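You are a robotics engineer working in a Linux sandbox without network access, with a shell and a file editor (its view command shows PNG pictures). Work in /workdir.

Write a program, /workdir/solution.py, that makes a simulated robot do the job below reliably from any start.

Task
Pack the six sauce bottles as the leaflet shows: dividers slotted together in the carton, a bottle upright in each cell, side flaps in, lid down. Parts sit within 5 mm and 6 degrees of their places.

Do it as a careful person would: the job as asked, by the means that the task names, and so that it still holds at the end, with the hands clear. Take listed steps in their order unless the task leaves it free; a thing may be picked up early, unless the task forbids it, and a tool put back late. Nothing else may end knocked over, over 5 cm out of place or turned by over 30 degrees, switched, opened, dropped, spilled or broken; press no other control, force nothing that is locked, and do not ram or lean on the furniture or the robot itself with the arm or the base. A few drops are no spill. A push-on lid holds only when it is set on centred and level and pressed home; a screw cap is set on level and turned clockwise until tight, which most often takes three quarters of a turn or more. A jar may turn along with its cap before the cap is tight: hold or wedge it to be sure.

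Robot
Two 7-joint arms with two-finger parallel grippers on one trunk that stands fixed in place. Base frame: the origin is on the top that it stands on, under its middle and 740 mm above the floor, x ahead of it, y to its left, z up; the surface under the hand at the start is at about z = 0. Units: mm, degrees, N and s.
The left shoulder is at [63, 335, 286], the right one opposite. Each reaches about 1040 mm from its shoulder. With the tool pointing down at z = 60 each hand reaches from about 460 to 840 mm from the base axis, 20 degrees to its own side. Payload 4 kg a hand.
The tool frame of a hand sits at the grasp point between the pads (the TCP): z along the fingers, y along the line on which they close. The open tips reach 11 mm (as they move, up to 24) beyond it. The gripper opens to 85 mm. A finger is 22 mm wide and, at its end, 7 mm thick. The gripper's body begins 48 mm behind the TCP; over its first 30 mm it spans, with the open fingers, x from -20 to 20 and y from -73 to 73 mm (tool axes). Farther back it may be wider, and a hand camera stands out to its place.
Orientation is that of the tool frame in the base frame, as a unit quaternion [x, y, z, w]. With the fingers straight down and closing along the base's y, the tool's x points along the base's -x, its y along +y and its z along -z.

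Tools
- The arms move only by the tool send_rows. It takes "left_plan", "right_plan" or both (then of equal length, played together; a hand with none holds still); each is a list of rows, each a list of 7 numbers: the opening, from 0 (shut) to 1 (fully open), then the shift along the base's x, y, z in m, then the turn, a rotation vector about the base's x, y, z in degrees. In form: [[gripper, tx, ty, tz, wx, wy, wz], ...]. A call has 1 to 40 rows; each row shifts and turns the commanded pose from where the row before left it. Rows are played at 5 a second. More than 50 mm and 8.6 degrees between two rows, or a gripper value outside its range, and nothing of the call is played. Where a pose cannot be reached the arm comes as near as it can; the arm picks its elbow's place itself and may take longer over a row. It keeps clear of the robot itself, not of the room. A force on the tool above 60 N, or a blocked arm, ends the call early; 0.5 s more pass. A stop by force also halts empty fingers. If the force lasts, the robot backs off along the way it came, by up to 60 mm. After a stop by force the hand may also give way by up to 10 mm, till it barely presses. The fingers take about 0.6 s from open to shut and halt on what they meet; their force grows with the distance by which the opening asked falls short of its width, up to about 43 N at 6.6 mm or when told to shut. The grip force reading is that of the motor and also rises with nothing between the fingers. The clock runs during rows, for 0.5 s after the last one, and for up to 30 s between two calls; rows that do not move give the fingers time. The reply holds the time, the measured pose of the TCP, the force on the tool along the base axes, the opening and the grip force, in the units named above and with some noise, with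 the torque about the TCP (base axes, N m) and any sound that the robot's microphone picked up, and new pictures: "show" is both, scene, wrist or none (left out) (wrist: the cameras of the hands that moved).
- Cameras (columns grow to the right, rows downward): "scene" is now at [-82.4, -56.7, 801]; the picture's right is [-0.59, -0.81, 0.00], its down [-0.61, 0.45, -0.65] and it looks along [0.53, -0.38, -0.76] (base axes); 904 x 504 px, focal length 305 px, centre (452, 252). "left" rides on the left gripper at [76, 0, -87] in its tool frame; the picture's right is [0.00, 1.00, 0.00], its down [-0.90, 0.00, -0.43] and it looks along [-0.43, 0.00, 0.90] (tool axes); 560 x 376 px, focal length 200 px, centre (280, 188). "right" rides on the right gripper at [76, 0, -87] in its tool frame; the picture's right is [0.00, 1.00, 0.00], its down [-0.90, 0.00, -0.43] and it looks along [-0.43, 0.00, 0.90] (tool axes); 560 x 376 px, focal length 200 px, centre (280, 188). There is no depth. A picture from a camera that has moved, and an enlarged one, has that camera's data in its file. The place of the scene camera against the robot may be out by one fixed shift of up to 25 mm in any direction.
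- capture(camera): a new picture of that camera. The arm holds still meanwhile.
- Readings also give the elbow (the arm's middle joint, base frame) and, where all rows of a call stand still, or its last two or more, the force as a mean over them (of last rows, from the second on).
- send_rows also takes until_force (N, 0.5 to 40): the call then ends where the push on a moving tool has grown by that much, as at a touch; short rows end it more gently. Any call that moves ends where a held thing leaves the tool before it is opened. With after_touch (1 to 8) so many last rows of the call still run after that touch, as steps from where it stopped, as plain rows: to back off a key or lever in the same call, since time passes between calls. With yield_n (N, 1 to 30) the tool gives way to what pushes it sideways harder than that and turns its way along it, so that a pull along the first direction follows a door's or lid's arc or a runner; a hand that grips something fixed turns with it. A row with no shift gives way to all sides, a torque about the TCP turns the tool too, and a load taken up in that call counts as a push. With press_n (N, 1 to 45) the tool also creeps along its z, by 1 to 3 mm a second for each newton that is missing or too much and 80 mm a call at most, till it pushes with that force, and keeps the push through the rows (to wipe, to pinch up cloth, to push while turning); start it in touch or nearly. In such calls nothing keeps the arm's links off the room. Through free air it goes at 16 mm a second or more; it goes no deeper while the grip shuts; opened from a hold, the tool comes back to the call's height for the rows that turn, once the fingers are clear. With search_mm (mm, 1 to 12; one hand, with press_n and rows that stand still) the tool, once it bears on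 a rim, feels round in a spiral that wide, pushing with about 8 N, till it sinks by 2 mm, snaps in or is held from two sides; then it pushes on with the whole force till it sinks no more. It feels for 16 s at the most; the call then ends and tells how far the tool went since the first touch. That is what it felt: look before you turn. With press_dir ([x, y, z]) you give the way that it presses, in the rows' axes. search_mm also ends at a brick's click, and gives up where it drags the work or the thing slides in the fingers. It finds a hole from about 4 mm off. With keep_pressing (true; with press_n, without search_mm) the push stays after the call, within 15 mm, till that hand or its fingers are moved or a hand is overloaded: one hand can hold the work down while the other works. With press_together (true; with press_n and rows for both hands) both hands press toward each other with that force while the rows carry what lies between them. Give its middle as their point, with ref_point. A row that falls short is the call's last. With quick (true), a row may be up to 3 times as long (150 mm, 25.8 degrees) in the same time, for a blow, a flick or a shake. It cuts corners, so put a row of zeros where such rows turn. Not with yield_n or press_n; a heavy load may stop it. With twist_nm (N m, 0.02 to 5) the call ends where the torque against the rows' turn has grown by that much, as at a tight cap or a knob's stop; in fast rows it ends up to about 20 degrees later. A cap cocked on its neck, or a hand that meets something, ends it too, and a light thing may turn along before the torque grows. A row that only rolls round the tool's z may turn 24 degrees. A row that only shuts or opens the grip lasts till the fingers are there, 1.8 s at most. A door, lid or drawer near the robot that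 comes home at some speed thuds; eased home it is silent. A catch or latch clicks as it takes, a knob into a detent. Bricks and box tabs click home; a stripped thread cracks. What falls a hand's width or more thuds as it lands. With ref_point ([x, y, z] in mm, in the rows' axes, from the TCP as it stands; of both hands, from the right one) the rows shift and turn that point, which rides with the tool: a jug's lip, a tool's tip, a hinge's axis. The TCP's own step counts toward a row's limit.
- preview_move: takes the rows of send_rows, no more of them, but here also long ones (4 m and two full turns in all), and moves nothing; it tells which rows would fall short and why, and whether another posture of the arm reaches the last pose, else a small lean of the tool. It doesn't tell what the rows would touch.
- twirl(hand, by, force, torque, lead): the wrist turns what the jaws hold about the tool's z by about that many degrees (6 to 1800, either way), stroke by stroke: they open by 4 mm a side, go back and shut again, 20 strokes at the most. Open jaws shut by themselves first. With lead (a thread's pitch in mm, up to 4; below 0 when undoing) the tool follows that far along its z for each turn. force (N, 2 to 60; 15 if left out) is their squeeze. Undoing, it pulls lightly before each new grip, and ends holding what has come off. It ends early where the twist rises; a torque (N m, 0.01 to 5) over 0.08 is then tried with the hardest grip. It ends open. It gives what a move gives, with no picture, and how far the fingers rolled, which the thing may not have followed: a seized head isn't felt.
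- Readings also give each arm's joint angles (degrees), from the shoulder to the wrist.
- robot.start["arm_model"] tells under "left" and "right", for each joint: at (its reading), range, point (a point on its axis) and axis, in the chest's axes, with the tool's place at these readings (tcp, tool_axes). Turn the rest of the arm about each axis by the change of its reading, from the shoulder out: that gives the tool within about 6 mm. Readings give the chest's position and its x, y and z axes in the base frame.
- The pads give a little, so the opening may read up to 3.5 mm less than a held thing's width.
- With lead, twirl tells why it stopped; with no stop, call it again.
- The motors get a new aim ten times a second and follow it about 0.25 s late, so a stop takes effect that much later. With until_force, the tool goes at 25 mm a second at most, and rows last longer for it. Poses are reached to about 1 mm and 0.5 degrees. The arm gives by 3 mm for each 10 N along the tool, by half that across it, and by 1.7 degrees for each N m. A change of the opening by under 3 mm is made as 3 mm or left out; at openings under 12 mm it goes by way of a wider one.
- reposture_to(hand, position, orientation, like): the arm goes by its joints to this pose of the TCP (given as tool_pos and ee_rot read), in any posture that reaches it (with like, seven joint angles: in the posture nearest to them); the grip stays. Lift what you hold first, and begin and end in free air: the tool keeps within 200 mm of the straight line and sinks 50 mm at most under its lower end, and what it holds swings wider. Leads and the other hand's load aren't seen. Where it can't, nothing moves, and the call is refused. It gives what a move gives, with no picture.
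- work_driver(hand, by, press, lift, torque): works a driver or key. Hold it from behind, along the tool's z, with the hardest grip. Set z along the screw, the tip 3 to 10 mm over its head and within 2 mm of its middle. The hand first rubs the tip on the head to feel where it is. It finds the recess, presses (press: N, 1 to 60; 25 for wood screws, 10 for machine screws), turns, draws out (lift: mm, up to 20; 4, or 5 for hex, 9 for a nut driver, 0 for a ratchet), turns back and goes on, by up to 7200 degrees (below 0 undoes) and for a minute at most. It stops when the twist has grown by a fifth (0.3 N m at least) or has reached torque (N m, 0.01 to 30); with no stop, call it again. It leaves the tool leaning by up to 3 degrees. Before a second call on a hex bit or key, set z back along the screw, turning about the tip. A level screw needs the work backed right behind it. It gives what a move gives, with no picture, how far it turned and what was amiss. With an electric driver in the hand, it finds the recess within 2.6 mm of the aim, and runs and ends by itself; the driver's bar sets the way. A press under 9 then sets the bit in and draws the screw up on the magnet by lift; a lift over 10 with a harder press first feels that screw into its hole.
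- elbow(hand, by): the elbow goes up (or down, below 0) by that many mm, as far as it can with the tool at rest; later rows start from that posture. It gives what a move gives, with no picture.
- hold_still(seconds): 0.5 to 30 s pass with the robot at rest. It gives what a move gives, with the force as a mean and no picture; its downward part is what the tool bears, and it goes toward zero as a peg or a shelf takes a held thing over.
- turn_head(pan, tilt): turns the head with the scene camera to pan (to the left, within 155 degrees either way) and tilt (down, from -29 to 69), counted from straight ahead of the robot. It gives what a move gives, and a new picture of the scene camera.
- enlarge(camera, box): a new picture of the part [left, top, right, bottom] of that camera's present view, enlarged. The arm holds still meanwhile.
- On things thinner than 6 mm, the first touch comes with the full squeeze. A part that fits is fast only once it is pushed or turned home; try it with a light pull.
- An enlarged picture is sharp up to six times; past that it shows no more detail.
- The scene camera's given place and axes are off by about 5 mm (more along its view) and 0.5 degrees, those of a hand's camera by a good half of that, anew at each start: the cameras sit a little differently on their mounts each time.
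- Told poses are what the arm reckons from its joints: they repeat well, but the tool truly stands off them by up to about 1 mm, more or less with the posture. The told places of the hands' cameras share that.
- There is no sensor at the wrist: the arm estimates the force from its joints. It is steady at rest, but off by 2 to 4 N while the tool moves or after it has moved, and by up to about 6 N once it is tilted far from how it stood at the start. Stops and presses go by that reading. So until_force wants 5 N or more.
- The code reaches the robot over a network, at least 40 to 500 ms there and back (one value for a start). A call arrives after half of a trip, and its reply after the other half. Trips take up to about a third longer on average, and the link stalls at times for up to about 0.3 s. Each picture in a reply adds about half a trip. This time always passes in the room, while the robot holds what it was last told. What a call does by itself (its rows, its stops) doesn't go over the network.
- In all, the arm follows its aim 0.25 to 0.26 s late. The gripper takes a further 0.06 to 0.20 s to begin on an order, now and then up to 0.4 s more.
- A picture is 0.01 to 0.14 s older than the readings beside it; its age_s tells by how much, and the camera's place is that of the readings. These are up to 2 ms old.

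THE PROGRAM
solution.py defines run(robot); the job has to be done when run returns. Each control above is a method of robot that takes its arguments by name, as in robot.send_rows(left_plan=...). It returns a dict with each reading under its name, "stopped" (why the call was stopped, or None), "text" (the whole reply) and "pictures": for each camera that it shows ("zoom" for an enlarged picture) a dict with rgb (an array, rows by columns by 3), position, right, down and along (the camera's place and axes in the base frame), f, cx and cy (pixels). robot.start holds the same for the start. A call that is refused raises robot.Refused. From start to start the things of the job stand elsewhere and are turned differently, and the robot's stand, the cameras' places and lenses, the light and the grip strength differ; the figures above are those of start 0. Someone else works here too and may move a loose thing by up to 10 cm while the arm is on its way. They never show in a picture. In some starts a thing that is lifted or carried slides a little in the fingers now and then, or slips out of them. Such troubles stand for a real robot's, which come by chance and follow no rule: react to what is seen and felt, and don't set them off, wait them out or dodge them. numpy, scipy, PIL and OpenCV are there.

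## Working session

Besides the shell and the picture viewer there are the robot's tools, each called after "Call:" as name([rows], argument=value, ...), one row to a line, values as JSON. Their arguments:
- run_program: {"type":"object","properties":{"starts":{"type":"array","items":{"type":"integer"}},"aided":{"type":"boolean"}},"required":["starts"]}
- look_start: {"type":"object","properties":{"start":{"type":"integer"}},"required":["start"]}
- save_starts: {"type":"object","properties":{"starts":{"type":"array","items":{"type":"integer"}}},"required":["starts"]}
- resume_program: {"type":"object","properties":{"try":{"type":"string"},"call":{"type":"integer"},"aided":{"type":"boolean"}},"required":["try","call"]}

Start 0 reads:
t: 0.0
left_tool_pos: [368.7, -69.9, 353.8]
left_ee_rot: [0.001, 1.0, 0.0, -0.001]
left_wrist_force: [0.0, 0.0, 0.0]
left_moment: [0.0, 0.0, 0.0]
left_width: 85.2
left_gripper_force: 0.0
left_joint angles: [32.2, 31.7, -39.4, 61.5, 19.4, 92.9, 113.9]
left_elbow: [248.0, 220.0, 646.0]
right_tool_pos: [172.3, -660.7, 363.0]
right_ee_rot: [0.001, 1.0, 0.0, 0.0]
right_wrist_force: [0.0, 0.0, 0.0]
right_moment: [0.0, 0.0, 0.0]
right_width: 85.2
right_gripper_force: 0.0
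right_joint angles: [-51.6, 4.7, 22.1, 91.5, -1.8, 84.1, -106.3]
right_elbow: [78.0, -363.0, 705.0]
chest position: [-0.1, -0.2, 285.6]
chest axes: [[1.0, -0.0002, 0.0], [0.0002, 1.0, 0.0], [0.0, 0.0, 1.0]]
head pan, tilt: [-36.2, 49.4]
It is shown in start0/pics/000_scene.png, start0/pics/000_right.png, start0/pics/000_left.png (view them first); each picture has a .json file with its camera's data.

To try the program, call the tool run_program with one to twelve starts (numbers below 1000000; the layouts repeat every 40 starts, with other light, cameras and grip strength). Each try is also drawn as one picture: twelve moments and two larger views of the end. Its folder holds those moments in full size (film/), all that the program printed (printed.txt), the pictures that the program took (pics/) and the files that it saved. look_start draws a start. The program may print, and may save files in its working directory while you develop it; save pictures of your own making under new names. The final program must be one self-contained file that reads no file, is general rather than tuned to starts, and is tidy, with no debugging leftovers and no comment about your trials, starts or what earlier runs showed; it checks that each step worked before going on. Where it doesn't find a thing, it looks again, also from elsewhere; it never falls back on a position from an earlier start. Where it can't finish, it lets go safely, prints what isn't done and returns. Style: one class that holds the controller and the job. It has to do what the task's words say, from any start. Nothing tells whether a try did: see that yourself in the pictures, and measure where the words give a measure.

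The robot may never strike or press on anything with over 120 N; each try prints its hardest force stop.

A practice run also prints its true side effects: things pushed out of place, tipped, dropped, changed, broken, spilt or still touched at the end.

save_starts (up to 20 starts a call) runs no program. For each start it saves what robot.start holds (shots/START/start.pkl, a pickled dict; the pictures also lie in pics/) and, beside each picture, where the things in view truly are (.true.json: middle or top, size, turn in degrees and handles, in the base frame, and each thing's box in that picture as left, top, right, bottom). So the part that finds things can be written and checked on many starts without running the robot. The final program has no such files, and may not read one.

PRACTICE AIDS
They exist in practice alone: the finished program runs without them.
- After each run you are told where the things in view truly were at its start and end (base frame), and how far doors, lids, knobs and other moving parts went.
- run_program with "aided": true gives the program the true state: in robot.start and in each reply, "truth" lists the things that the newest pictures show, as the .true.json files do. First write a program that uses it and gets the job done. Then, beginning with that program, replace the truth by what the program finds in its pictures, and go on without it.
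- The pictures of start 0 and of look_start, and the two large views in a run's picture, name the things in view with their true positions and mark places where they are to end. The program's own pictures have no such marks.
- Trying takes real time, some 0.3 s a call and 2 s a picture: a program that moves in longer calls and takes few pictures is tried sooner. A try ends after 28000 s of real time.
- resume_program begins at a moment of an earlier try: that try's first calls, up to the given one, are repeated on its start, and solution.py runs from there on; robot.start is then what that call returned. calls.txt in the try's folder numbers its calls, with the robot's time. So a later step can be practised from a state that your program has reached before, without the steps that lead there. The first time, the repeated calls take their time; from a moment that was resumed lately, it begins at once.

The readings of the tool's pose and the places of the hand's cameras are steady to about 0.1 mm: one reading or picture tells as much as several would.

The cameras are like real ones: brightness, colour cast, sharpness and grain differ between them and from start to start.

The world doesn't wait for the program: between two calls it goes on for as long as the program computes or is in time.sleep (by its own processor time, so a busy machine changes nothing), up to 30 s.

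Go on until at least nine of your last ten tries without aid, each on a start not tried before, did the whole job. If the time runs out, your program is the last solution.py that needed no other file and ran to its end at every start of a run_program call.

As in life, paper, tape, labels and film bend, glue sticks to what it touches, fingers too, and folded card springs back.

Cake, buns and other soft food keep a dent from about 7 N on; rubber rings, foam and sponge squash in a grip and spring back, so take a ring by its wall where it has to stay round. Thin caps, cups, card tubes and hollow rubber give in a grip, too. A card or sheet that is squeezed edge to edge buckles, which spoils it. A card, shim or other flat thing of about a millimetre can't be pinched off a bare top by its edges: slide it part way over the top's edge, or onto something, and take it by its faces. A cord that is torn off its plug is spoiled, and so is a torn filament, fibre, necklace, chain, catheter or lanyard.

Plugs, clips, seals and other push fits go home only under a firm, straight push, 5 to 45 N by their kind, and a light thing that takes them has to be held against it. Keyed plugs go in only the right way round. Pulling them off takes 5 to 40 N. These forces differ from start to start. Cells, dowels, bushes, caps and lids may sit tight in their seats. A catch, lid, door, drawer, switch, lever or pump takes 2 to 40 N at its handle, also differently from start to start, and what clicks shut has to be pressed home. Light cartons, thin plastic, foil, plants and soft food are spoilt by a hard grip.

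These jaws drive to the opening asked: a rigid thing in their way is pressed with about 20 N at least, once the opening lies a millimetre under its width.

```bash
cd /workdir; ls -laR . | head -50; cat start0/pics/*.json; nproc; free -g
```

```text
.:
total 16
drwxr-xr-x  4 agent agent 4096 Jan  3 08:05 .
drwxr-xr-x 22 root  root  4096 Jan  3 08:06 ..
drwxr-xr-x  2 agent agent 4096 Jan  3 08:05 pics
drwxr-xr-x  3 agent agent 4096 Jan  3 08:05 start0

./pics:
total 8
drwxr-xr-x 2 agent agent 4096 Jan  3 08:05 .
drwxr-xr-x 4 agent agent 4096 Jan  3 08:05 ..

./start0:
total 12
drwxr-xr-x 3 agent agent 4096 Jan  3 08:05 .
drwxr-xr-x 4 agent agent 4096 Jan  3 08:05 ..
drwxr-xr-x 2 agent agent 4096 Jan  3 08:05 pics

./start0/pics:
total 1184
drwxr-xr-x 2 agent agent   4096 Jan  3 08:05 .
drwxr-xr-x 3 agent agent   4096 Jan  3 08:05 ..
-rw-r--r-- 1 agent agent    191 Jan  1  1970 000_left.json
-rw-r--r-- 1 agent agent 257431 Jan  1  1970 000_left.png
-rw-r--r-- 1 agent agent    194 Jan  1  1970 000_right.json
-rw-r--r-- 1 agent agent 275739 Jan  1  1970 000_right.png
-rw-r--r-- 1 agent agent    195 Jan  1  1970 000_scene.json
-rw-r--r-- 1 agent agent 654221 Jan  1  1970 000_scene.png
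{"position": [293.4, -70.6, 440.6], "right": [0.0011, 1.0, -0.0004], "down": [0.9038, -0.0008, 0.428], "along": [0.428, -0.0008, -0.9038], "f": 200.0, "cx": 280.0, "cy": 188.0, "age_s": 0.02}{"position": [95.9, -660.7, 450.1], "right": [0.0018, 1.0, -0.0004], "down": [0.9029, -0.0015, 0.4299], "along": [0.4299, -0.0011, -0.9029], "f": 200.0, "cx": 280.0, "cy": 188.0, "age_s": 0.022}{"position": [-82.4, -56.7, 801.0], "right": [-0.5901, -0.8073, 0.0], "down": [-0.6133, 0.4483, -0.6503], "along": [0.525, -0.3837, -0.7597], "f": 304.9, "cx": 452.0, "cy": 252.0, "age_s": 0.034}2
               total        used        free      shared  buff/cache   available
Mem:               3           0           3           0           0           3
Swap:              0           0           0
```

View /workdir/start0/pics/000_scene.png

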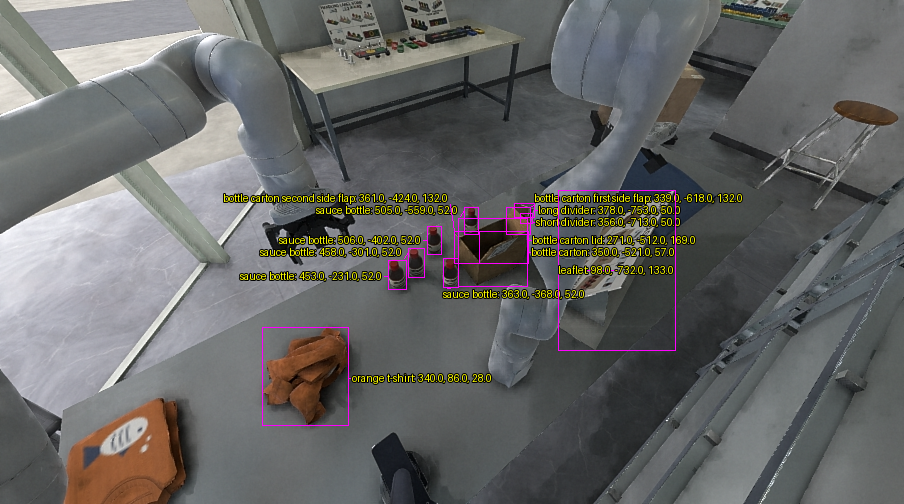

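View /workdir/start0/pics/000_right.png

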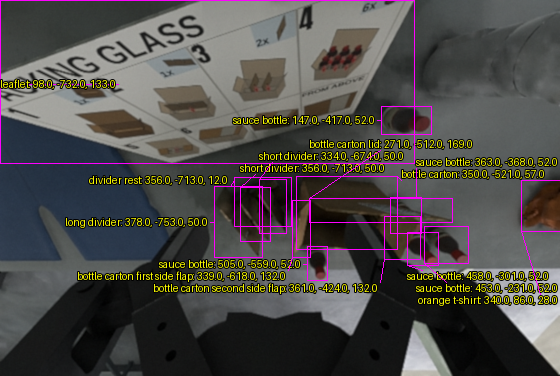

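View /workdir/start0/pics/000_left.png

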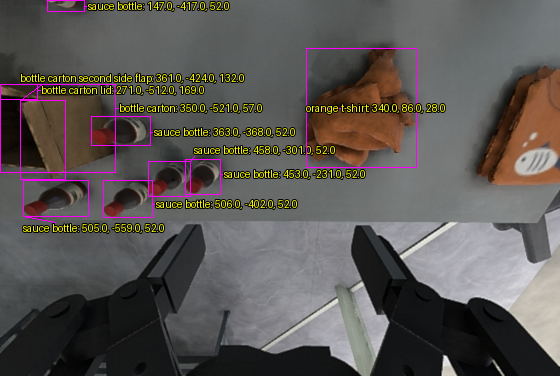

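Call:
save_starts(starts=[0,1,2,3,4,5,6,7,8,9,10,11,12,13,14,15,16,17,18,19])

```text
shots/0: start.pkl, pics/000_scene.true.json, pics/000_right.true.json, pics/000_left.true.json
shots/1: start.pkl, pics/000_scene.true.json, pics/000_right.true.json, pics/000_left.true.json
shots/2: start.pkl, pics/000_scene.true.json, pics/000_right.true.json, pics/000_left.true.json
shots/3: start.pkl, pics/000_scene.true.json, pics/000_right.true.json, pics/000_left.true.json
shots/4: start.pkl, pics/000_scene.true.json, pics/000_right.true.json, pics/000_left.true.json
shots/5: start.pkl, pics/000_scene.true.json, pics/000_right.true.json, pics/000_left.true.json
shots/6: start.pkl, pics/000_scene.true.json, pics/000_right.true.json, pics/000_left.true.json
shots/7: start.pkl, pics/000_scene.true.json, pics/000_right.true.json, pics/000_left.true.json
shots/8: start.pkl, pics/000_scene.true.json, pics/000_right.true.json, pics/000_left.true.json
shots/9: start.pkl, pics/000_scene.true.json, pics/000_right.true.json, pics/000_left.true.json
shots/10: start.pkl, pics/000_scene.true.json, pics/000_right.true.json, pics/000_left.true.json
shots/11: start.pkl, pics/000_scene.true.json, pics/000_right.true.json, pics/000_left.true.json
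shots/12: start.pkl, pics/000_scene.true.json, pics/000_right.true.json, pics/000_left.true.json
shots/13: start.pkl, pics/000_scene.true.json, pics/000_right.true.json, pics/000_left.true.json
shots/14: start.pkl, pics/000_scene.true.json, pics/000_right.true.json, pics/000_left.true.json
shots/15: start.pkl, pics/000_scene.true.json, pics/000_right.true.json, pics/000_left.true.json
shots/16: start.pkl, pics/000_scene.true.json, pics/000_right.true.json, pics/000_left.true.json
shots/17: start.pkl, pics/000_scene.true.json, pics/000_right.true.json, pics/000_left.true.json
shots/18: start.pkl, pics/000_scene.true.json, pics/000_right.true.json, pics/000_left.true.json
shots/19: start.pkl, pics/000_scene.true.json, pics/000_right.true.json, pics/000_left.true.json
```

Call:
look_start(start=1)

```text
t: 0.0
left_tool_pos: [457.8, -34.9, 385.0]
left_ee_rot: [0.001, 1.0, 0.0, 0.0]
left_wrist_force: [0.0, 0.0, 0.0]
left_moment: [0.0, 0.0, 0.0]
left_width: 85.1
left_gripper_force: 0.1
left_joint angles: [43.5, 33.2, 2.7, 46.4, -1.5, 100.4, 138.6]
left_elbow: [230.9, 175.1, 638.1]
right_tool_pos: [363.8, -510.6, 383.5]
right_ee_rot: [0.0, 1.0, 0.0, 0.0]
right_wrist_force: [0.0, 0.0, 0.0]
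right_moment: [0.0, 0.0, 0.0]
right_width: 85.1
right_gripper_force: 0.0
right_joint angles: [-4.0, 5.2, 30.3, 87.6, -2.6, 87.9, -145.7]
right_elbow: [101.0, -339.1, 705.0]
chest position: [0.0, -0.1, 285.7]
chest axes: [[1.0, 0.0, 0.0], [0.0, 1.0, 0.0], [0.0, 0.0, 1.0]]
head pan, tilt: [-32.9, 56.3]
pictures: runs/002_start1/pics/000_scene.png, runs/002_start1/pics/000_right.png, runs/002_start1/pics/000_left.png
```

```bash
cd /workdir; cat shots/0/pics/000_right.true.json; echo; cat shots/0/pics/000_scene.true.json; python3 -c "
import pickle
d=pickle.load(open('shots/0/start.pkl','rb'))
for k,v in d.items():
    if k!='pictures': print(k,':',v)
print({k:{a:(b if a!='rgb' else b.shape) for a,b in v.items()} for k,v in d['pictures'].items()})
"; python3 -V; pip list 2>/dev/null
```

```text
{"time_s": 0.0, "things": [{"name": "bottle carton", "centre": [350.0, -521.0, 57.0], "size": [177.0, 119.0, 114.0], "yaw": 84.0, "tilt": 0, "foot_top_z": [0.0, 114.0], "box": [296, 176, 397, 249]}, {"name": "long divider", "centre": [378.0, -753.0, 50.0], "size": [169.0, 3.0, 84.0], "yaw": -151.0, "tilt": 0, "foot_top_z": [8.0, 92.0], "box": [214, 186, 262, 257]}, {"name": "short divider", "centre": [356.0, -713.0, 50.0], "size": [111.0, 3.0, 84.0], "yaw": -151.0, "tilt": 0, "foot_top_z": [8.0, 92.0], "box": [240, 187, 270, 241]}, {"name": "short divider", "centre": [334.0, -674.0, 50.0], "size": [111.0, 3.0, 84.0], "yaw": -151.0, "tilt": 0, "foot_top_z": [8.0, 92.0], "box": [259, 179, 286, 233]}, {"name": "sauce bottle", "centre": [506.0, -402.0, 52.0], "size": [47.0, 47.0, 104.0], "yaw": -105.0, "tilt": 0, "foot_top_z": [0.0, 104.0]}, {"name": "sauce bottle", "centre": [458.0, -301.0, 52.0], "size": [47.0, 47.0, 104.0], "yaw": 161.0, "tilt": 0, "foot_top_z": [0.0, 104.0], "box":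 [407, 232, 438, 265]}, {"name": "sauce bottle", "centre": [363.0, -368.0, 52.0], "size": [47.0, 47.0, 104.0], "yaw": -24.0, "tilt": 0, "foot_top_z": [0.0, 104.0], "box": [390, 197, 421, 233]}, {"name": "sauce bottle", "centre": [147.0, -417.0, 52.0], "size": [47.0, 47.0, 104.0], "yaw": 158.0, "tilt": 0, "foot_top_z": [0.0, 104.0], "box": [381, 106, 431, 134]}, {"name": "sauce bottle", "centre": [505.0, -559.0, 52.0], "size": [47.0, 47.0, 104.0], "yaw": -124.0, "tilt": 0, "foot_top_z": [0.0, 104.0], "box": [307, 246, 327, 280]}, {"name": "sauce bottle", "centre": [453.0, -231.0, 52.0], "size": [47.0, 47.0, 104.0], "yaw": 1.0, "tilt": 0, "foot_top_z": [0.0, 104.0], "box": [424, 226, 468, 263]}, {"name": "bottle carton lid", "centre": [271.0, -512.0, 169.0], "handles": [[250.0, -510.0, 217.0]], "moves": "turns", "axis": [-0.11, -0.99, 0.0], "pivot": [293.0, -515.0, 116.0], "now": 112.0, "shut_open": [0.0, 170.0], "box": [309, 198, 452, 222]}, {"name": "bottle carton first side flap", "centre": [339.0, -618.0, 132.0], "handles": [[338.0, -628.0, 148.0]], "moves": "turns", "axis": [0.99, -0.11, 0.0], "pivot": [341.0, -608.0, 113.0], "now": 118.0, "shut_open": [0.0, 170.0], "box": [292, 200, 310, 257]}, {"name": "leaflet", "centre": [98.0, -732.0, 133.0], "size": [420.0, 193.0, 265.0], "yaw": 105.0, "tilt": 0, "foot_top_z": [0.0, 265.0], "box": [0, 0, 414, 163]}, {"name": "orange t-shirt", "centre": [340.0, 86.0, 28.0], "corners": [[431.0, 8.0, 13.0], [356.0, 197.0, 11.0], [223.0, 134.0, 8.0], [335.0, -14.0, 38.0]], "top_z": 73.0, "own_corners": [[403.0, 68.0, 2.0], [374.0, 155.0, 2.0], [344.0, 182.0, 1.0], [384.0, 4.0, 1.0]], "lies_open": 0.2, "neck": [240.0, 107.0, 2.0], "box": [521, 180, 560, 231]}, {"name": "bottle carton second side flap", "centre": [361.0, -424.0, 132.0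], "handles": [[362.0, -414.0, 148.0]], "moves": "turns", "axis": [-0.99, 0.11, 0.0], "pivot": [360.0, -435.0, 113.0], "now": 118.0, "shut_open": [0.0, 170.0], "box": [384, 216, 420, 259]}, {"name": "divider rest", "centre": [356.0, -713.0, 12.0], "size": [140.0, 86.0, 24.0], "yaw": 119.0, "tilt": 0, "foot_top_z": [0.0, 24.0], "box": [234, 177, 291, 226]}]}
{"time_s": 0.0, "things": [{"name": "bottle carton", "centre": [350.0, -521.0, 57.0], "size": [177.0, 119.0, 114.0], "yaw": 84.0, "tilt": 0, "foot_top_z": [0.0, 114.0], "box": [458, 218, 527, 286]}, {"name": "long divider", "centre": [378.0, -753.0, 50.0], "size": [169.0, 3.0, 84.0], "yaw": -151.0, "tilt": 0, "foot_top_z": [8.0, 92.0], "box": [514, 203, 534, 217]}, {"name": "short divider", "centre": [356.0, -713.0, 50.0], "size": [111.0, 3.0, 84.0], "yaw": -151.0, "tilt": 0, "foot_top_z": [8.0, 92.0], "box": [520, 213, 532, 223]}, {"name": "short divider", "centre": [334.0, -674.0, 50.0], "size": [111.0, 3.0, 84.0], "yaw": -151.0, "tilt": 0, "foot_top_z": [8.0, 92.0]}, {"name": "sauce bottle", "centre": [506.0, -402.0, 52.0], "size": [47.0, 47.0, 104.0], "yaw": -105.0, "tilt": 0, "foot_top_z": [0.0, 104.0], "box": [427, 226, 441, 254]}, {"name": "sauce bottle", "centre": [458.0, -301.0, 52.0], "size": [47.0, 47.0, 104.0], "yaw": 161.0, "tilt": 0, "foot_top_z": [0.0, 104.0], "box": [408, 248, 424, 277]}, {"name": "sauce bottle", "centre": [363.0, -368.0, 52.0], "size": [47.0, 47.0, 104.0], "yaw": -24.0, "tilt": 0, "foot_top_z": [0.0, 104.0], "box": [443, 258, 458, 287]}, {"name": "sauce bottle", "centre": [147.0, -417.0, 52.0], "size": [47.0, 47.0, 104.0], "yaw": 158.0, "tilt": 0, "foot_top_z": [0.0, 104.0]}, {"name": "sauce bottle", "centre": [505.0, -559.0, 52.0], "size": [47.0, 47.0, 104.0], "yaw": -124.0, "tilt":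 0, "foot_top_z": [0.0, 104.0], "box": [464, 207, 478, 234]}, {"name": "sauce bottle", "centre": [453.0, -231.0, 52.0], "size": [47.0, 47.0, 104.0], "yaw": 1.0, "tilt": 0, "foot_top_z": [0.0, 104.0], "box": [388, 260, 406, 289]}, {"name": "bottle carton lid", "centre": [271.0, -512.0, 169.0], "handles": [[250.0, -510.0, 217.0]], "moves": "turns", "axis": [-0.11, -0.99, 0.0], "pivot": [293.0, -515.0, 116.0], "now": 112.0, "shut_open": [0.0, 170.0], "box": [479, 231, 528, 263]}, {"name": "bottle carton first side flap", "centre": [339.0, -618.0, 132.0], "handles": [[338.0, -628.0, 148.0]], "moves": "turns", "axis": [0.99, -0.11, 0.0], "pivot": [341.0, -608.0, 113.0], "now": 118.0, "shut_open": [0.0, 170.0], "box": [506, 207, 530, 234]}, {"name": "leaflet", "centre": [98.0, -732.0, 133.0], "size": [420.0, 193.0, 265.0], "yaw": 105.0, "tilt": 0, "foot_top_z": [0.0, 265.0], "box": [558, 190, 675, 350]}, {"name": "orange t-shirt", "centre": [340.0, 86.0, 28.0], "corners": [[431.0, 8.0, 13.0], [356.0, 197.0, 11.0], [223.0, 134.0, 8.0], [335.0, -14.0, 38.0]], "top_z": 73.0, "own_corners": [[403.0, 68.0, 2.0], [374.0, 155.0, 2.0], [344.0, 182.0, 1.0], [384.0, 4.0, 1.0]], "lies_open": 0.2, "neck": [240.0, 107.0, 2.0], "box": [262, 327, 348, 425]}, {"name": "bottle carton second side flap", "centre": [361.0, -424.0, 132.0], "handles": [[362.0, -414.0, 148.0]], "moves": "turns", "axis": [-0.99, 0.11, 0.0], "pivot": [360.0, -435.0, 113.0], "now": 118.0, "shut_open": [0.0, 170.0], "box": [454, 231, 479, 263]}, {"name": "divider rest", "centre": [356.0, -713.0, 12.0], "size": [140.0, 86.0, 24.0], "yaw": 119.0, "tilt": 0, "foot_top_z": [0.0, 24.0]}]}stopped : None
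text : t: 0.0
left_tool_pos: [368.7, -69.9, 353.8]
left_ee_rot: [0.001, 1.0, 0.0, -0.001]
left_wrist_force: [0.0, 0.0, 0.0]
left_moment: [0.0, 0.0, 0.0]
left_width: 85.2
left_gripper_force: 0.0
left_joint angles: [32.2, 31.7, -39.4, 61.5, 19.4, 92.9, 113.9]
left_elbow: [248.0, 220.0, 646.0]
right_tool_pos: [172.3, -660.7, 363.0]
right_ee_rot: [0.001, 1.0, 0.0, 0.0]
right_wrist_force: [0.0, 0.0, 0.0]
right_moment: [0.0, 0.0, 0.0]
right_width: 85.2
right_gripper_force: 0.0
right_joint angles: [-51.6, 4.7, 22.1, 91.5, -1.8, 84.1, -106.3]
right_elbow: [78.0, -363.0, 705.0]
chest position: [-0.1, -0.2, 285.6]
chest axes: [[1.0, -0.0002, 0.0], [0.0002, 1.0, 0.0], [0.0, 0.0, 1.0]]
head pan, tilt: [-36.2, 49.4]
t : 0.0
left_tool_pos : [368.7, -69.9, 353.8]
left_ee_rot : [0.001, 1.0, 0.0, -0.001]
left_wrist_force : [0.0, 0.0, 0.0]
left_moment : [0.0, 0.0, 0.0]
left_width : 85.2
left_gripper_force : 0.0
left_joint angles : [32.2, 31.7, -39.4, 61.5, 19.4, 92.9, 113.9]
left_elbow : [248.0, 220.0, 646.0]
right_tool_pos : [172.3, -660.7, 363.0]
right_ee_rot : [0.001, 1.0, 0.0, 0.0]
right_wrist_force : [0.0, 0.0, 0.0]
right_moment : [0.0, 0.0, 0.0]
right_width : 85.2
right_gripper_force : 0.0
right_joint angles : [-51.6, 4.7, 22.1, 91.5, -1.8, 84.1, -106.3]
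right_elbow : [78.0, -363.0, 705.0]
chest position : [-0.1, -0.2, 285.6]
chest axes : [[1.0, -0.0002, 0.0], [0.0002, 1.0, 0.0], [0.0, 0.0, 1.0]]
head pan, tilt : [-36.2, 49.4]
arm_model : {'left': {'at': [32.2, 31.75, -39.38, 61.47, 19.45, 92.86, 113.91], 'range': [[-175.0, 175.0], [-126.0, 126.0], [-175.0, 175.0], [2.0, 145.0], [-175.0, 175.0], [-117.0, 117.0], [-175.0, 175.0]], 'point': [[60.0, 330.0, -128.3], [62.9, 334.5, 0.0], [159.9, 281.0, 178.9], [248.1, 219.6, 360.0], [326.8, 26.9, 372.3], [369.4, -69.9, 377.5], [369.0, -69.9, 210.0]], 'axis': [[0.0, 0.0, -1.0], [0.5329, 0.8462, 0.0], [0.4452, -0.2804, 0.8504], [0.8685, 0.3664, -0.3339], [0.4042, -0.9134, 0.0489], [0.9145, 0.4046, -0.0014], [-0.0017, 0.0003, -1.0]], 'slides': [False, False, False, False, False, False, False], 'tcp': [368.7, -69.9, 68.0], 'tool_axes': [[-1.0, 0.0007, 0.0017], [0.0007, 1.0, 0.0003], [-0.0017, 0.0003, -1.0]]}, 'right': {'at': [-51.56, 4.71, 22.06, 91.53, -1.8, 84.09, -106.34], 'range': [[-175.0, 175.0], [-126.0, 126.0], [-175.0, 175.0], [2.0, 145.0], [-175.0, 175.0], [-117.0, 117.0], [-175.0, 175.0]], 'point': [[60.0, -330.0, -128.3], [55.8, -333.3, 0.0], [61.5, -350.8, 209.7], [78.4, -362.6, 419.2], [142.6, -559.8, 397.6], [172.3, -660.9, 386.7], [172.5, -660.9, 219.3]], 'axis': [[0.0, 0.0, 1.0], [0.7832, 0.6217, 0.0], [-0.0511, 0.0643, -0.9966], [0.9586, 0.2831, -0.0309], [-0.2787, 0.9549, 0.1026], [0.96, 0.2801, 0.0004], [-0.0005, 0.0002, 1.0]], 'slides': [False, False, False, False, False, False, False], 'tcp': [172.6, -660.9, 77.2], 'tool_axes': [[-1.0, 0.0012, -0.0005], [0.0012, 1.0, -0.0002], [0.0005, -0.0002, -1.0]]}}
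{'scene': {'position': array([-82.4, -56.7, 801. ]), 'right': array([-0.5901, -0.8073,  0.    ]), 'down': array([-0.6133,  0.4483, -0.6503]), 'along': array([ 0.525 , -0.3837, -0.7597]), 'f': 304.9, 'cx': 452.0, 'cy': 252.0, 'age_s': 0.034, 'rgb': (504, 904, 3)}, 'right': {'position': array([  95.9, -660.7,  450.1]), 'right': array([ 1.8e-03,  1.0e+00, -4.0e-04]), 'down': array([ 0.9029, -0.0015,  0.4299]), 'along': array([ 0.4299, -0.0011, -0.9029]), 'f': 200.0, 'cx': 280.0, 'cy': 188.0, 'age_s': 0.022, 'rgb': (376, 560, 3)}, 'left': {'position': array([293.4, -70.6, 440.6]), 'right': array([ 1.1e-03,  1.0e+00, -4.0e-04]), 'down': array([ 9.038e-01, -8.000e-04,  4.280e-01]), 'along': array([ 4.280e-01, -8.000e-04, -9.038e-01]), 'f': 200.0, 'cx': 280.0, 'cy': 188.0, 'age_s': 0.02, 'rgb': (376, 560, 3)}}
Python 3.13.15
```

View /workdir/runs/002_start1/pics/000_scene.png

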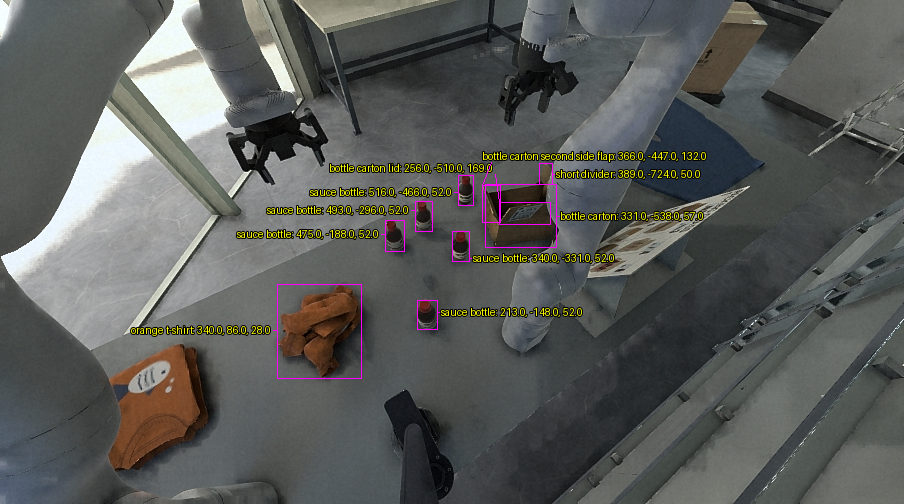

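View /workdir/runs/002_start1/pics/000_right.png

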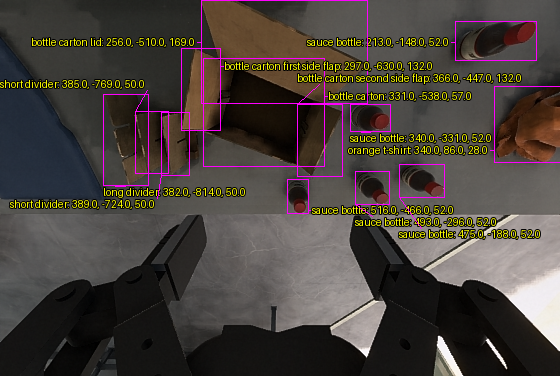

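Call:
save_starts(starts=[20,21,22,23,24,25,26,27,28,29,30,31,32,33,34,35,36,37,38,39])

```text
shots/20: start.pkl, pics/000_scene.true.json, pics/000_right.true.json, pics/000_left.true.json
shots/21: start.pkl, pics/000_scene.true.json, pics/000_right.true.json, pics/000_left.true.json
shots/22: start.pkl, pics/000_scene.true.json, pics/000_right.true.json, pics/000_left.true.json
shots/23: start.pkl, pics/000_scene.true.json, pics/000_right.true.json, pics/000_left.true.json
shots/24: start.pkl, pics/000_scene.true.json, pics/000_right.true.json, pics/000_left.true.json
shots/25: start.pkl, pics/000_scene.true.json, pics/000_right.true.json, pics/000_left.true.json
shots/26: start.pkl, pics/000_scene.true.json, pics/000_right.true.json, pics/000_left.true.json
shots/27: start.pkl, pics/000_scene.true.json, pics/000_right.true.json, pics/000_left.true.json
shots/28: start.pkl, pics/000_scene.true.json, pics/000_right.true.json, pics/000_left.true.json
shots/29: start.pkl, pics/000_scene.true.json, pics/000_right.true.json, pics/000_left.true.json
shots/30: start.pkl, pics/000_scene.true.json, pics/000_right.true.json, pics/000_left.true.json
shots/31: start.pkl, pics/000_scene.true.json, pics/000_right.true.json, pics/000_left.true.json
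shots/32: start.pkl, pics/000_scene.true.json, pics/000_right.true.json, pics/000_left.true.json
shots/33: start.pkl, pics/000_scene.true.json, pics/000_right.true.json, pics/000_left.true.json
shots/34: start.pkl, pics/000_scene.true.json, pics/000_right.true.json, pics/000_left.true.json
shots/35: start.pkl, pics/000_scene.true.json, pics/000_right.true.json, pics/000_left.true.json
shots/36: start.pkl, pics/000_scene.true.json, pics/000_right.true.json, pics/000_left.true.json
shots/37: start.pkl, pics/000_scene.true.json, pics/000_right.true.json, pics/000_left.true.json
shots/38: start.pkl, pics/000_scene.true.json, pics/000_right.true.json, pics/000_left.true.json
shots/39: start.pkl, pics/000_scene.true.json, pics/000_right.true.json, pics/000_left.true.json
```

```bash
cd /workdir; mkdir -p dev; cat > dev/tab.py <<'E'
import json,pickle,glob,sys
for s in range(40):
    try: d=pickle.load(open(f'shots/{s}/start.pkl','rb'))
    except: continue
    T={}
    for f in glob.glob(f'shots/{s}/pics/*.true.json'):
        for t in json.load(open(f))['things']:
            T[(t['name'],tuple(t['centre']))]=t
    print('==',s,'L',d['left_tool_pos'],'R',d['right_tool_pos'],d['head pan, tilt'],'f',[p['f'] for p in d['pictures'].values()])
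    o=[]
    for (n,c),t in sorted(T.items()):
        if n=='sauce bottle': continue
        if 'now' in t: o.append(f"{n[14:20]} {t['now']}")
        elif n in('bottle carton','divider rest','leaflet','long divider'): o.append(f"{n} {[int(x) for x in c]} {[int(x) for x in t['size']]} {t['yaw']}")
        elif n!='short divider': o.append(f"{n} {[int(x) for x in c]}")
    print('  ','; '.join(o))
    b=[t for (n,c),t in T.items() if n=='sauce bottle']
    print('  ',b[0]['size'],[(int(t['centre'][0]),int(t['centre'][1])) for t in b])
E
python3 dev/tab.py; python3 -c "import cv2,scipy,numpy;print(cv2.__version__,scipy.__version__,numpy.__version__)"; python3 -c "import torch"; python3 -c "import sklearn";python3 -c "import matplotlib"; which gcc
```

```text
== 0 L [368.7, -69.9, 353.8] R [172.3, -660.7, 363.0] [-36.2, 49.4] f [304.9, 200.0, 200.0]
   bottle carton [350, -521, 57] [177, 119, 114] 84.0; first  118.0; lid 112.0; second 118.0; divider rest [356, -713, 12] [140, 86, 24] 119.0; leaflet [98, -732, 133] [420, 193, 265] 105.0; long divider [378, -753, 50] [169, 3, 84] -151.0; orange t-shirt [340, 86, 28]
   [47.0, 47.0, 104.0] [(506, -402), (458, -301), (363, -368), (147, -417), (505, -559), (453, -231)]
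== 1 L [457.8, -34.9, 385.0] R [363.8, -510.6, 383.5] [-32.9, 56.3] f [312.7, 200.0, 200.0]
   bottle carton [331, -538, 57] [177, 119, 114] 69.0; first  118.0; lid 112.0; second 118.0; long divider [382, -814, 50] [169, 3, 84] 176.0; orange t-shirt [340, 86, 28]
   [47.0, 47.0, 104.0] [(516, -466), (493, -296), (213, -148), (475, -188), (340, -331)]
== 2 L [540.1, -56.2, 305.0] R [61.9, -676.6, 322.0] [-60.9, 53.2] f [320.7, 200.0, 200.0]
   bottle carton [309, -532, 57] [177, 119, 114] 79.0; first  118.0; lid 112.0; second 118.0; divider rest [234, -733, 12] [140, 86, 24] 82.0; leaflet [22, -629, 133] [420, 193, 265] 92.0; long divider [227, -778, 50] [169, 3, 84] 172.0; orange t-shirt [290, 136, 28]
   [47.0, 47.0, 104.0] [(428, -362), (358, -175), (494, -270), (159, -273), (329, -347), (240, -266)]
== 3 L [537.9, -76.8, 295.9] R [168.6, -662.5, 356.9] [-58.7, 57.2] f [367.4, 200.0, 200.0]
   bottle carton [232, -500, 57] [177, 119, 114] 93.0; first  118.0; lid 112.0; second 118.0; divider rest [312, -695, 12] [140, 86, 24] 78.0; leaflet [-4, -733, 133] [420, 193, 265] 96.0; long divider [303, -739, 50] [169, 3, 84] 168.0
   [47.0, 47.0, 104.0] [(345, -245), (88, -432), (244, -301), (250, -176), (369, -393), (-49, -330)]
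== 4 L [459.0, -24.0, 383.9] R [383.4, -533.2, 316.5] [-28.9, 56.2] f [314.3, 200.0, 200.0]
   bottle carton [315, -416, 57] [177, 119, 114] 99.0; first  118.0; lid 112.0; second 118.0; divider rest [423, -696, 12] [140, 86, 24] 105.0; long divider [435, -739, 50] [169, 3, 84] -165.0; orange t-shirt [290, 136, 28]
   [47.0, 47.0, 104.0] [(367, -237), (444, -303), (272, -90), (496, -482), (437, -391), (217, -265)]
== 5 L [541.0, -50.9, 306.9] R [170.3, -661.8, 322.4] [-36.6, 54.8] f [333.0, 200.0, 200.0]
   bottle carton [456, -476, 57] [177, 119, 114] 179.0; lid 112.0; second 118.0; divider rest [383, -715, 12] [140, 86, 24] 66.0; leaflet [93, -681, 133] [420, 193, 265] 77.0; long divider [365, -757, 50] [169, 3, 84] 156.0; orange t-shirt [340, 186, 28]
   [47.0, 47.0, 104.0] [(471, -240), (499, -356), (357, -301), (280, -422), (377, -223), (283, -78)]
== 6 L [459.5, -3.0, 359.6] R [407.5, -477.0, 376.2] [-31.6, 55.0] f [407.9, 200.0, 200.0]
   bottle carton [388, -383, 57] [177, 119, 114] -100.0; first  118.0; lid 112.0; second 118.0; divider rest [453, -599, 12] [140, 86, 24] 59.0; long divider [430, -637, 50] [169, 3, 84] 149.0; orange t-shirt [340, 186, 28]
   [47.0, 47.0, 104.0] [(438, -219), (170, -269), (520, -301), (345, -174), (291, -578), (277, -73)]
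== 7 L [542.3, -21.7, 307.4] R [168.6, -662.9, 368.8] [-24.4, 54.5] f [303.1, 200.0, 200.0]
   bottle carton [470, -491, 57] [177, 119, 114] 28.0; first  118.0; lid 112.0; divider rest [296, -660, 12] [140, 86, 24] 88.0; leaflet [34, -632, 133] [420, 193, 265] 85.0; long divider [294, -705, 50] [169, 3, 84] 178.0; orange t-shirt [340, 186, 28]
   [47.0, 47.0, 104.0] [(547, -214), (370, -344), (542, -135), (255, -317), (242, -468), (434, -67)]
== 8 L [459.3, -24.4, 385.3] R [362.8, -506.8, 342.7] [-45.3, 49.7] f [384.5, 200.0, 200.0]
   bottle carton [341, -450, 57] [177, 119, 114] 21.0; first  118.0; lid 112.0; second 118.0; divider rest [336, -742, 12] [140, 86, 24] 70.0; leaflet [65, -712, 133] [420, 193, 265] 103.0; long divider [320, -784, 50] [169, 3, 84] 160.0; orange t-shirt [340, 86, 28]
   [47.0, 47.0, 104.0] [(514, -502), (422, -269), (427, -193), (341, -184), (544, -331), (170, -327)]
== 9 L [459.7, -6.3, 381.0] R [396.1, -485.6, 370.9] [-16.8, 66.3] f [306.8, 200.0, 200.0]
   bottle carton [225, 70, 57] [177, 119, 114] -11.0; first  118.0; lid 112.0; second 118.0; divider rest [264, -396, 12] [140, 86, 24] 126.0; long divider [290, -432, 50] [169, 3, 84] -144.0
   [47.0, 47.0, 104.0] [(292, -124), (319, 248), (278, -223), (142, -74), (161, -209), (70, 192)]
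== 10 L [543.5, -1.2, 294.8] R [414.2, -474.9, 364.1] [-26.0, 58.8] f [312.3, 200.0, 200.0]
   bottle carton [258, -418, 57] [177, 119, 114] -99.0; first  118.0; lid 112.0; second 118.0; divider rest [362, -605, 12] [140, 86, 24] 97.0; long divider [367, -649, 50] [169, 3, 84] -173.0; orange t-shirt [340, 186, 28]
   [47.0, 47.0, 104.0] [(542, -394), (506, -289), (469, -482), (425, -94), (174, -241), (427, -237)]
== 11 L [459.5, -12.3, 363.8] R [445.3, -471.3, 321.9] [-27.8, 59.9] f [348.9, 200.0, 200.0]
   bottle carton [310, -325, 57] [177, 119, 114] 84.0; first  118.0; lid 112.0; second 118.0; divider rest [428, -549, 12] [140, 86, 24] 89.0; long divider [427, -594, 50] [169, 3, 84] 179.0
   [47.0, 47.0, 104.0] [(493, -80), (458, -355), (242, -488), (244, 46), (489, -268), (51, -183)]
== 12 L [543.3, -18.0, 289.6] R [481.1, -539.6, 314.3] [-37.9, 61.5] f [337.8, 200.0, 200.0]
   bottle carton [255, -555, 57] [177, 119, 114] 90.0; first  118.0; lid 112.0; second 118.0; divider rest [306, -773, 12] [140, 86, 24] 77.0; long divider [296, -817, 50] [169, 3, 84] 167.0; orange t-shirt [290, 136, 28]
   [47.0, 47.0, 104.0] [(345, -309), (485, -436), (373, -141), (47, -225), (262, -299), (247, -392)]
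== 13 L [543.1, -22.8, 311.6] R [168.8, -662.4, 374.0] [-42.1, 49.2] f [366.2, 200.0, 200.0]
   bottle carton [389, -528, 57] [177, 119, 114] 84.0; first  118.0; lid 112.0; second 118.0; divider rest [373, -719, 12] [140, 86, 24] 114.0; leaflet [120, -713, 133] [420, 193, 265] 77.0; long divider [391, -760, 50] [169, 3, 84] -156.0; orange t-shirt [340, 86, 28]
   [47.0, 47.0, 104.0] [(520, -579), (539, -342), (285, -269), (403, -257), (540, -191), (175, -365)]
== 14 L [542.0, -36.4, 315.8] R [419.6, -456.0, 378.1] [-32.9, 56.3] f [307.7, 200.0, 200.0]
   bottle carton [424, -394, 57] [177, 119, 114] 155.0; first  118.0; lid 112.0; second 118.0; divider rest [487, -596, 12] [140, 86, 24] 79.0; long divider [479, -640, 50] [169, 3, 84] 169.0
   [47.0, 47.0, 104.0] [(235, -27), (351, -54), (502, -246), (505, -73), (172, -257), (339, -227)]
== 15 L [459.0, -23.6, 385.0] R [472.0, -545.0, 293.4] [-16.5, 56.9] f [361.6, 200.0, 200.0]
   bottle carton [446, -320, 57] [177, 119, 114] 55.0; first  118.0; lid 112.0; second 118.0; divider rest [636, -387, 12] [140, 86, 24] 121.0; leaflet [406, -632, 133] [420, 193, 265] 144.0; long divider [660, -426, 50] [169, 3, 84] -149.0
   [47.0, 47.0, 104.0] [(211, -265), (410, -108), (206, 123), (301, 31), (158, 4), (162, -137)]
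== 16 L [459.7, -1.7, 385.0] R [442.2, -608.4, 311.8] [-51.3, 53.5] f [370.4, 200.0, 200.0]
   bottle carton [447, -572, 57] [177, 119, 114] -110.0; first  118.0; lid 112.0; second 118.0; divider rest [474, -763, 12] [140, 86, 24] 89.0; leaflet [94, -674, 133] [420, 193, 265] 99.0; long divider [474, -808, 50] [169, 3, 84] 179.0; orange t-shirt [340, 86, 28]
   [47.0, 47.0, 104.0] [(339, -407), (388, -211), (537, -352), (297, -291), (166, -327), (431, -396)]
== 17 L [459.2, -26.8, 384.9] R [206.5, -781.4, 285.4] [-30.1, 56.2] f [363.5, 200.0, 200.0]
   bottle carton [246, -376, 57] [177, 119, 114] -85.0; first  118.0; lid 112.0; second 118.0; divider rest [261, -601, 12] [140, 86, 24] 120.0; leaflet [-2, -647, 133] [420, 193, 265] 96.0; long divider [283, -640, 50] [169, 3, 84] -150.0
   [47.0, 47.0, 104.0] [(398, -464), (409, -42), (424, -372), (499, -174), (313, -195), (419, -296)]
== 18 L [444.9, 116.6, 325.9] R [400.8, -226.5, 360.4] [0.6, 68.8] f [301.6, 200.0, 200.0]
   bottle carton [282, -130, 57] [177, 119, 114] 73.0; first  118.0; lid 112.0; second 118.0; divider rest [251, -352, 12] [140, 86, 24] 115.0; long divider [270, -392, 50] [169, 3, 84] -155.0
   [47.0, 47.0, 104.0] [(74, 217), (339, 138), (204, 286), (245, 24), (135, -49), (192, 143)]
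== 19 L [543.1, -21.3, 314.9] R [449.8, -522.9, 345.9] [-29.4, 68.8] f [412.4, 200.0, 200.0]
   bottle carton [205, -195, 57] [177, 119, 114] -72.0; first  118.0; lid 112.0; second 118.0; divider rest [233, -414, 12] [140, 86, 24] 117.0; long divider [254, -454, 50] [169, 3, 84] -153.0
   [47.0, 47.0, 104.0] [(274, 67), (409, 5), (80, 182), (286, 168), (372, -186), (158, 37)]
== 20 L [536.6, -86.2, 289.6] R [66.7, -680.3, 345.4] [-42.8, 64.1] f [416.5, 200.0, 200.0]
   bottle carton [243, -345, 57] [177, 119, 114] -88.0; first  118.0; lid 112.0; second 118.0; divider rest [242, -641, 12] [140, 86, 24] 124.0; leaflet [23, -624, 133] [420, 193, 265] 87.0; long divider [268, -678, 50] [169, 3, 84] -146.0
   [47.0, 47.0, 104.0] [(330, -485), (249, -135), (356, -154), (286, -20), (437, -284), (112, -151)]
== 21 L [543.0, -18.0, 296.1] R [414.6, -441.5, 327.1] [-54.3, 60.7] f [392.4, 200.0, 200.0]
   bottle carton [309, -604, 57] [177, 119, 114] -63.0; first  118.0; lid 112.0; second 118.0; long divider [306, -861, 50] [169, 3, 84] 161.0; orange t-shirt [240, 86, 28]
   [47.0, 47.0, 104.0] [(172, -216), (271, -401), (406, -365), (401, -169), (182, -377), (286, -326)]
== 22 L [456.0, -59.8, 384.5] R [349.3, -542.7, 347.3] [-54.3, 55.0] f [317.5, 200.0, 200.0]
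   bottle carton [424, -504, 57] [177, 119, 114] -149.0; first  118.0; lid 112.0; second 118.0; divider rest [361, -697, 12] [140, 86, 24] 67.0; leaflet [89, -683, 133] [420, 193, 265] 73.0; long divider [343, -738, 50] [169, 3, 84] 157.0; orange t-shirt [340, 186, 28]
   [47.0, 47.0, 104.0] [(380, -314), (483, -82), (493, -277), (416, -202), (260, -233), (175, -62)]
== 23 L [457.7, -45.3, 370.6] R [205.5, -780.9, 287.3] [-35.5, 59.5] f [373.0, 200.0, 200.0]
   bottle carton [350, -510, 57] [177, 119, 114] -104.0; first  118.0; lid 112.0; second 118.0; divider rest [360, -784, 12] [140, 86, 24] 94.0; leaflet [1, -635, 133] [420, 193, 265] 78.0; long divider [363, -829, 50] [169, 3, 84] -176.0; orange t-shirt [240, 86, 28]
   [47.0, 47.0, 104.0] [(214, -470), (427, -201), (57, -146), (402, -367), (211, -380), (203, -133)]
== 24 L [459.7, -18.0, 384.6] R [66.7, -680.6, 355.8] [-42.1, 48.6] f [332.7, 200.0, 200.0]
   bottle carton [333, -511, 57] [177, 119, 114] 40.0; first  118.0; lid 112.0; divider rest [302, -742, 12] [140, 86, 24] 108.0; leaflet [37, -664, 133] [420, 193, 265] 104.0; long divider [316, -785, 50] [169, 3, 84] -162.0; orange t-shirt [290, 136, 28]
   [47.0, 47.0, 104.0] [(451, -339), (489, -221), (325, -243), (489, -540), (204, -354), (349, -171)]
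== 25 L [459.7, -22.9, 374.6] R [62.3, -676.1, 329.5] [-52.7, 62.4] f [316.4, 200.0, 200.0]
   bottle carton [267, -539, 57] [177, 119, 114] -163.0; first  118.0; lid 112.0; second 118.0; divider rest [267, -735, 12] [140, 86, 24] 89.0; leaflet [-31, -655, 133] [420, 193, 265] 108.0; long divider [266, -780, 50] [169, 3, 84] 179.0
   [47.0, 47.0, 104.0] [(379, -301), (314, -106), (327, -209), (169, -309), (166, -232), (194, -74)]
== 26 L [441.1, 130.5, 292.1] R [472.3, -269.4, 326.1] [17.9, 67.6] f [409.3, 200.0, 200.0]
   bottle carton [209, -50, 57] [177, 119, 114] 99.0; first  118.0; lid 112.0; second 118.0; divider rest [249, -253, 12] [140, 86, 24] 61.0; long divider [227, -292, 50] [169, 3, 84] 151.0
   [47.0, 47.0, 104.0] [(224, 150), (180, 279), (93, 55), (304, 192), (75, -75), (-51, 125)]
== 27 L [542.3, -34.9, 313.2] R [70.3, -805.4, 286.0] [-56.2, 60.5] f [393.3, 200.0, 200.0]
   bottle carton [277, -536, 57] [177, 119, 114] 94.0; first  118.0; lid 112.0; second 118.0; divider rest [286, -809, 12] [140, 86, 24] 66.0; leaflet [5, -667, 133] [420, 193, 265] 98.0; long divider [268, -850, 50] [169, 3, 84] 156.0; orange t-shirt [240, 86, 28]
   [47.0, 47.0, 104.0] [(293, -362), (396, -488), (400, -226), (313, -109), (374, -403), (159, -363)]
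== 28 L [454.1, -71.0, 384.9] R [62.1, -676.3, 334.0] [-48.8, 57.0] f [371.8, 200.0, 200.0]
   bottle carton [438, -611, 57] [177, 119, 114] 106.0; lid 112.0; second 118.0; divider rest [240, -735, 12] [140, 86, 24] 56.0; leaflet [-30, -635, 133] [420, 193, 265] 92.0; long divider [215, -772, 50] [169, 3, 84] 146.0; orange t-shirt [290, 136, 28]
   [47.0, 47.0, 104.0] [(200, -588), (481, -197), (381, -363), (223, -489), (210, -383), (290, -99)]
== 29 L [460.3, -1.6, 385.2] R [206.9, -781.4, 284.3] [-45.9, 57.1] f [370.8, 200.0, 200.0]
   bottle carton [275, -603, 57] [177, 119, 114] -93.0; first  118.0; lid 112.0; second 118.0; divider rest [370, -799, 12] [140, 86, 24] 99.0; leaflet [53, -761, 133] [420, 193, 265] 98.0; long divider [377, -843, 50] [169, 3, 84] -171.0; orange t-shirt [340, 86, 28]
   [47.0, 47.0, 104.0] [(499, -163), (345, -394), (468, -353), (493, -544), (289, -221), (551, -343)]
== 30 L [459.6, -21.7, 384.7] R [206.2, -781.3, 282.3] [-34.7, 54.4] f [372.4, 200.0, 200.0]
   bottle carton [361, -477, 57] [177, 119, 114] -89.0; first  118.0; lid 112.0; second 118.0; divider rest [341, -722, 12] [140, 86, 24] 101.0; leaflet [46, -707, 133] [420, 193, 265] 83.0; long divider [349, -766, 50] [169, 3, 84] -169.0; orange t-shirt [340, 86, 28]
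   [47.0, 47.0, 104.0] [(539, -410), (430, -244), (502, -522), (532, -256), (462, -336), (175, -432)]
== 31 L [458.4, -37.7, 384.6] R [207.4, -781.4, 300.7] [-53.2, 60.3] f [314.5, 200.0, 200.0]
   bottle carton [301, -514, 57] [177, 119, 114] -180.0; first  118.0; lid 112.0; second 118.0; divider rest [330, -672, 12] [140, 86, 24] 74.0; leaflet [36, -628, 133] [420, 193, 265] 97.0; long divider [318, -715, 50] [169, 3, 84] 164.0
   [47.0, 47.0, 104.0] [(371, -99), (463, -301), (193, -136), (384, -307), (184, -318), (281, -232)]
== 32 L [456.8, -54.5, 385.1] R [206.7, -781.5, 291.3] [-53.2, 54.6] f [392.4, 200.0, 200.0]
   bottle carton [257, -541, 57] [177, 119, 114] 116.0; first  118.0; lid 112.0; second 118.0; divider rest [354, -784, 12] [140, 86, 24] 78.0; leaflet [2, -677, 133] [420, 193, 265] 98.0; long divider [345, -828, 50] [169, 3, 84] 168.0; orange t-shirt [290, 36, 28]
   [47.0, 47.0, 104.0] [(420, -243), (174, -301), (490, -478), (454, -659), (325, -177), (364, -384)]
== 33 L [537.7, -79.1, 294.4] R [396.6, -485.8, 332.0] [-46.4, 58.0] f [361.4, 200.0, 200.0]
   bottle carton [338, -430, 57] [177, 119, 114] 117.0; first  118.0; lid 112.0; second 118.0; divider rest [377, -647, 12] [140, 86, 24] 53.0; leaflet [62, -648, 133] [420, 193, 265] 79.0; long divider [350, -683, 50] [169, 3, 84] 143.0; orange t-shirt [340, 186, 28]
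   [47.0, 47.0, 104.0] [(489, -189), (535, -283), (396, -256), (434, -66), (482, -422), (352, -132)]
== 34 L [542.4, -28.3, 308.0] R [510.7, -559.0, 280.8] [-1.3, 55.1] f [329.5, 200.0, 200.0]
   bottle carton [479, -286, 57] [177, 119, 114] -141.0; first  118.0; lid 112.0; second 118.0; divider rest [686, -378, 12] [140, 86, 24] 151.0; leaflet [422, -616, 133] [420, 193, 265] 147.0; long divider [726, -400, 50] [169, 3, 84] -119.0
   [47.0, 47.0, 104.0] [(211, 66), (275, -12), (537, -128), (393, -7), (330, -268), (187, -73)]
== 35 L [370.0, -66.6, 384.9] R [173.0, -660.6, 328.1] [-42.2, 57.4] f [382.0, 200.0, 200.0]
   bottle carton [311, -386, 57] [177, 119, 114] -107.0; first  118.0; lid 112.0; second 118.0; divider rest [462, -702, 12] [140, 86, 24] 115.0; leaflet [63, -675, 133] [420, 193, 265] 83.0; long divider [481, -743, 50] [169, 3, 84] -155.0; orange t-shirt [340, 186, 28]
   [47.0, 47.0, 104.0] [(491, -556), (398, -176), (222, -52), (305, -217), (200, -198), (530, -67)]
== 36 L [456.5, -58.4, 383.5] R [69.1, -805.8, 291.9] [-38.9, 56.2] f [382.4, 200.0, 200.0]
   bottle carton [252, -474, 57] [177, 119, 114] 86.0; first  118.0; lid 112.0; divider rest [303, -784, 12] [140, 86, 24] 75.0; leaflet [52, -645, 133] [420, 193, 265] 83.0; long divider [291, -828, 50] [169, 3, 84] 165.0; orange t-shirt [240, 86, 28]
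   [47.0, 47.0, 104.0] [(376, -607), (355, -145), (353, -289), (444, -406), (155, -265), (418, -505)]
== 37 L [540.2, -59.4, 286.4] R [354.3, -545.6, 384.7] [-45.2, 55.1] f [406.6, 200.0, 200.0]
   bottle carton [348, -581, 57] [177, 119, 114] -178.0; first  118.0; lid 112.0; second 118.0; leaflet [74, -638, 133] [420, 193, 265] 97.0; long divider [374, -786, 50] [169, 3, 84] -159.0; orange t-shirt [290, 136, 28]
   [47.0, 47.0, 104.0] [(500, -535), (300, -330), (154, -237), (194, -71), (462, -388), (365, -145)]
== 38 L [537.7, -79.0, 300.1] R [418.6, -625.2, 290.3] [-19.6, 57.7] f [343.0, 200.0, 200.0]
   bottle carton [277, -315, 57] [177, 119, 114] -94.0; first  118.0; lid 112.0; second 118.0; divider rest [284, -531, 12] [140, 86, 24] 77.0; leaflet [71, -651, 133] [420, 193, 265] 89.0; long divider [274, -575, 50] [169, 3, 84] 167.0
   [47.0, 47.0, 104.0] [(395, -454), (441, -358), (348, 16), (405, -82), (134, -255), (299, -118)]
== 39 L [536.2, -88.8, 254.8] R [416.8, -468.5, 279.5] [-25.4, 55.8] f [402.6, 200.0, 200.0]
   bottle carton [449, -488, 57] [177, 119, 114] 3.0; first  118.0; lid 112.0; second 118.0; divider rest [446, -672, 12] [140, 86, 24] 96.0; leaflet [87, -653, 133] [420, 193, 265] 107.0; long divider [450, -717, 50] [169, 3, 84] -174.0; orange t-shirt [340, 186, 28]
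   [47.0, 47.0, 104.0] [(511, -280), (271, -265), (396, -333), (170, -301), (489, -367), (482, -178)]
4.12.0 1.16.1 2.3.5Traceback (most recent call last):
  File "<string>", line 1, in <module>
    import torch
ModuleNotFoundError: No module named 'torch'
Traceback (most recent call last):
  File "<string>", line 1, in <module>
    import sklearn
ModuleNotFoundError: No module named 'sklearn'
Traceback (most recent call last):
  File "<string>", line 1, in <module>
    import matplotlib
ModuleNotFoundError: No module named 'matplotlib'
which: no gcc in (/usr/local/sbin:/usr/local/bin:/usr/sbin:/usr/bin:/sbin:/bin)
```

```bash
cd /workdir; cat > dev/mont.py <<'E'
import pickle,numpy as np,cv2
for k in range(0,40,6):
    ims=[]
    for s in range(k,k+6):
        if s<40:
            d=pickle.load(open(f'shots/{s}/start.pkl','rb'))
            im=d['pictures']['scene']['rgb'][:,:,::-1].copy()
            cv2.putText(im,str(s),(10,30),0,1,(0,255,255),2)
        else: im=np.zeros_like(im)
        ims.append(im)
    cv2.imwrite(f'dev/m{k}.png',np.vstack([np.hstack(ims[i:i+2]) for i in (0,2,4)]))
E
python3 dev/mont.py
```

```text
(no output)
```

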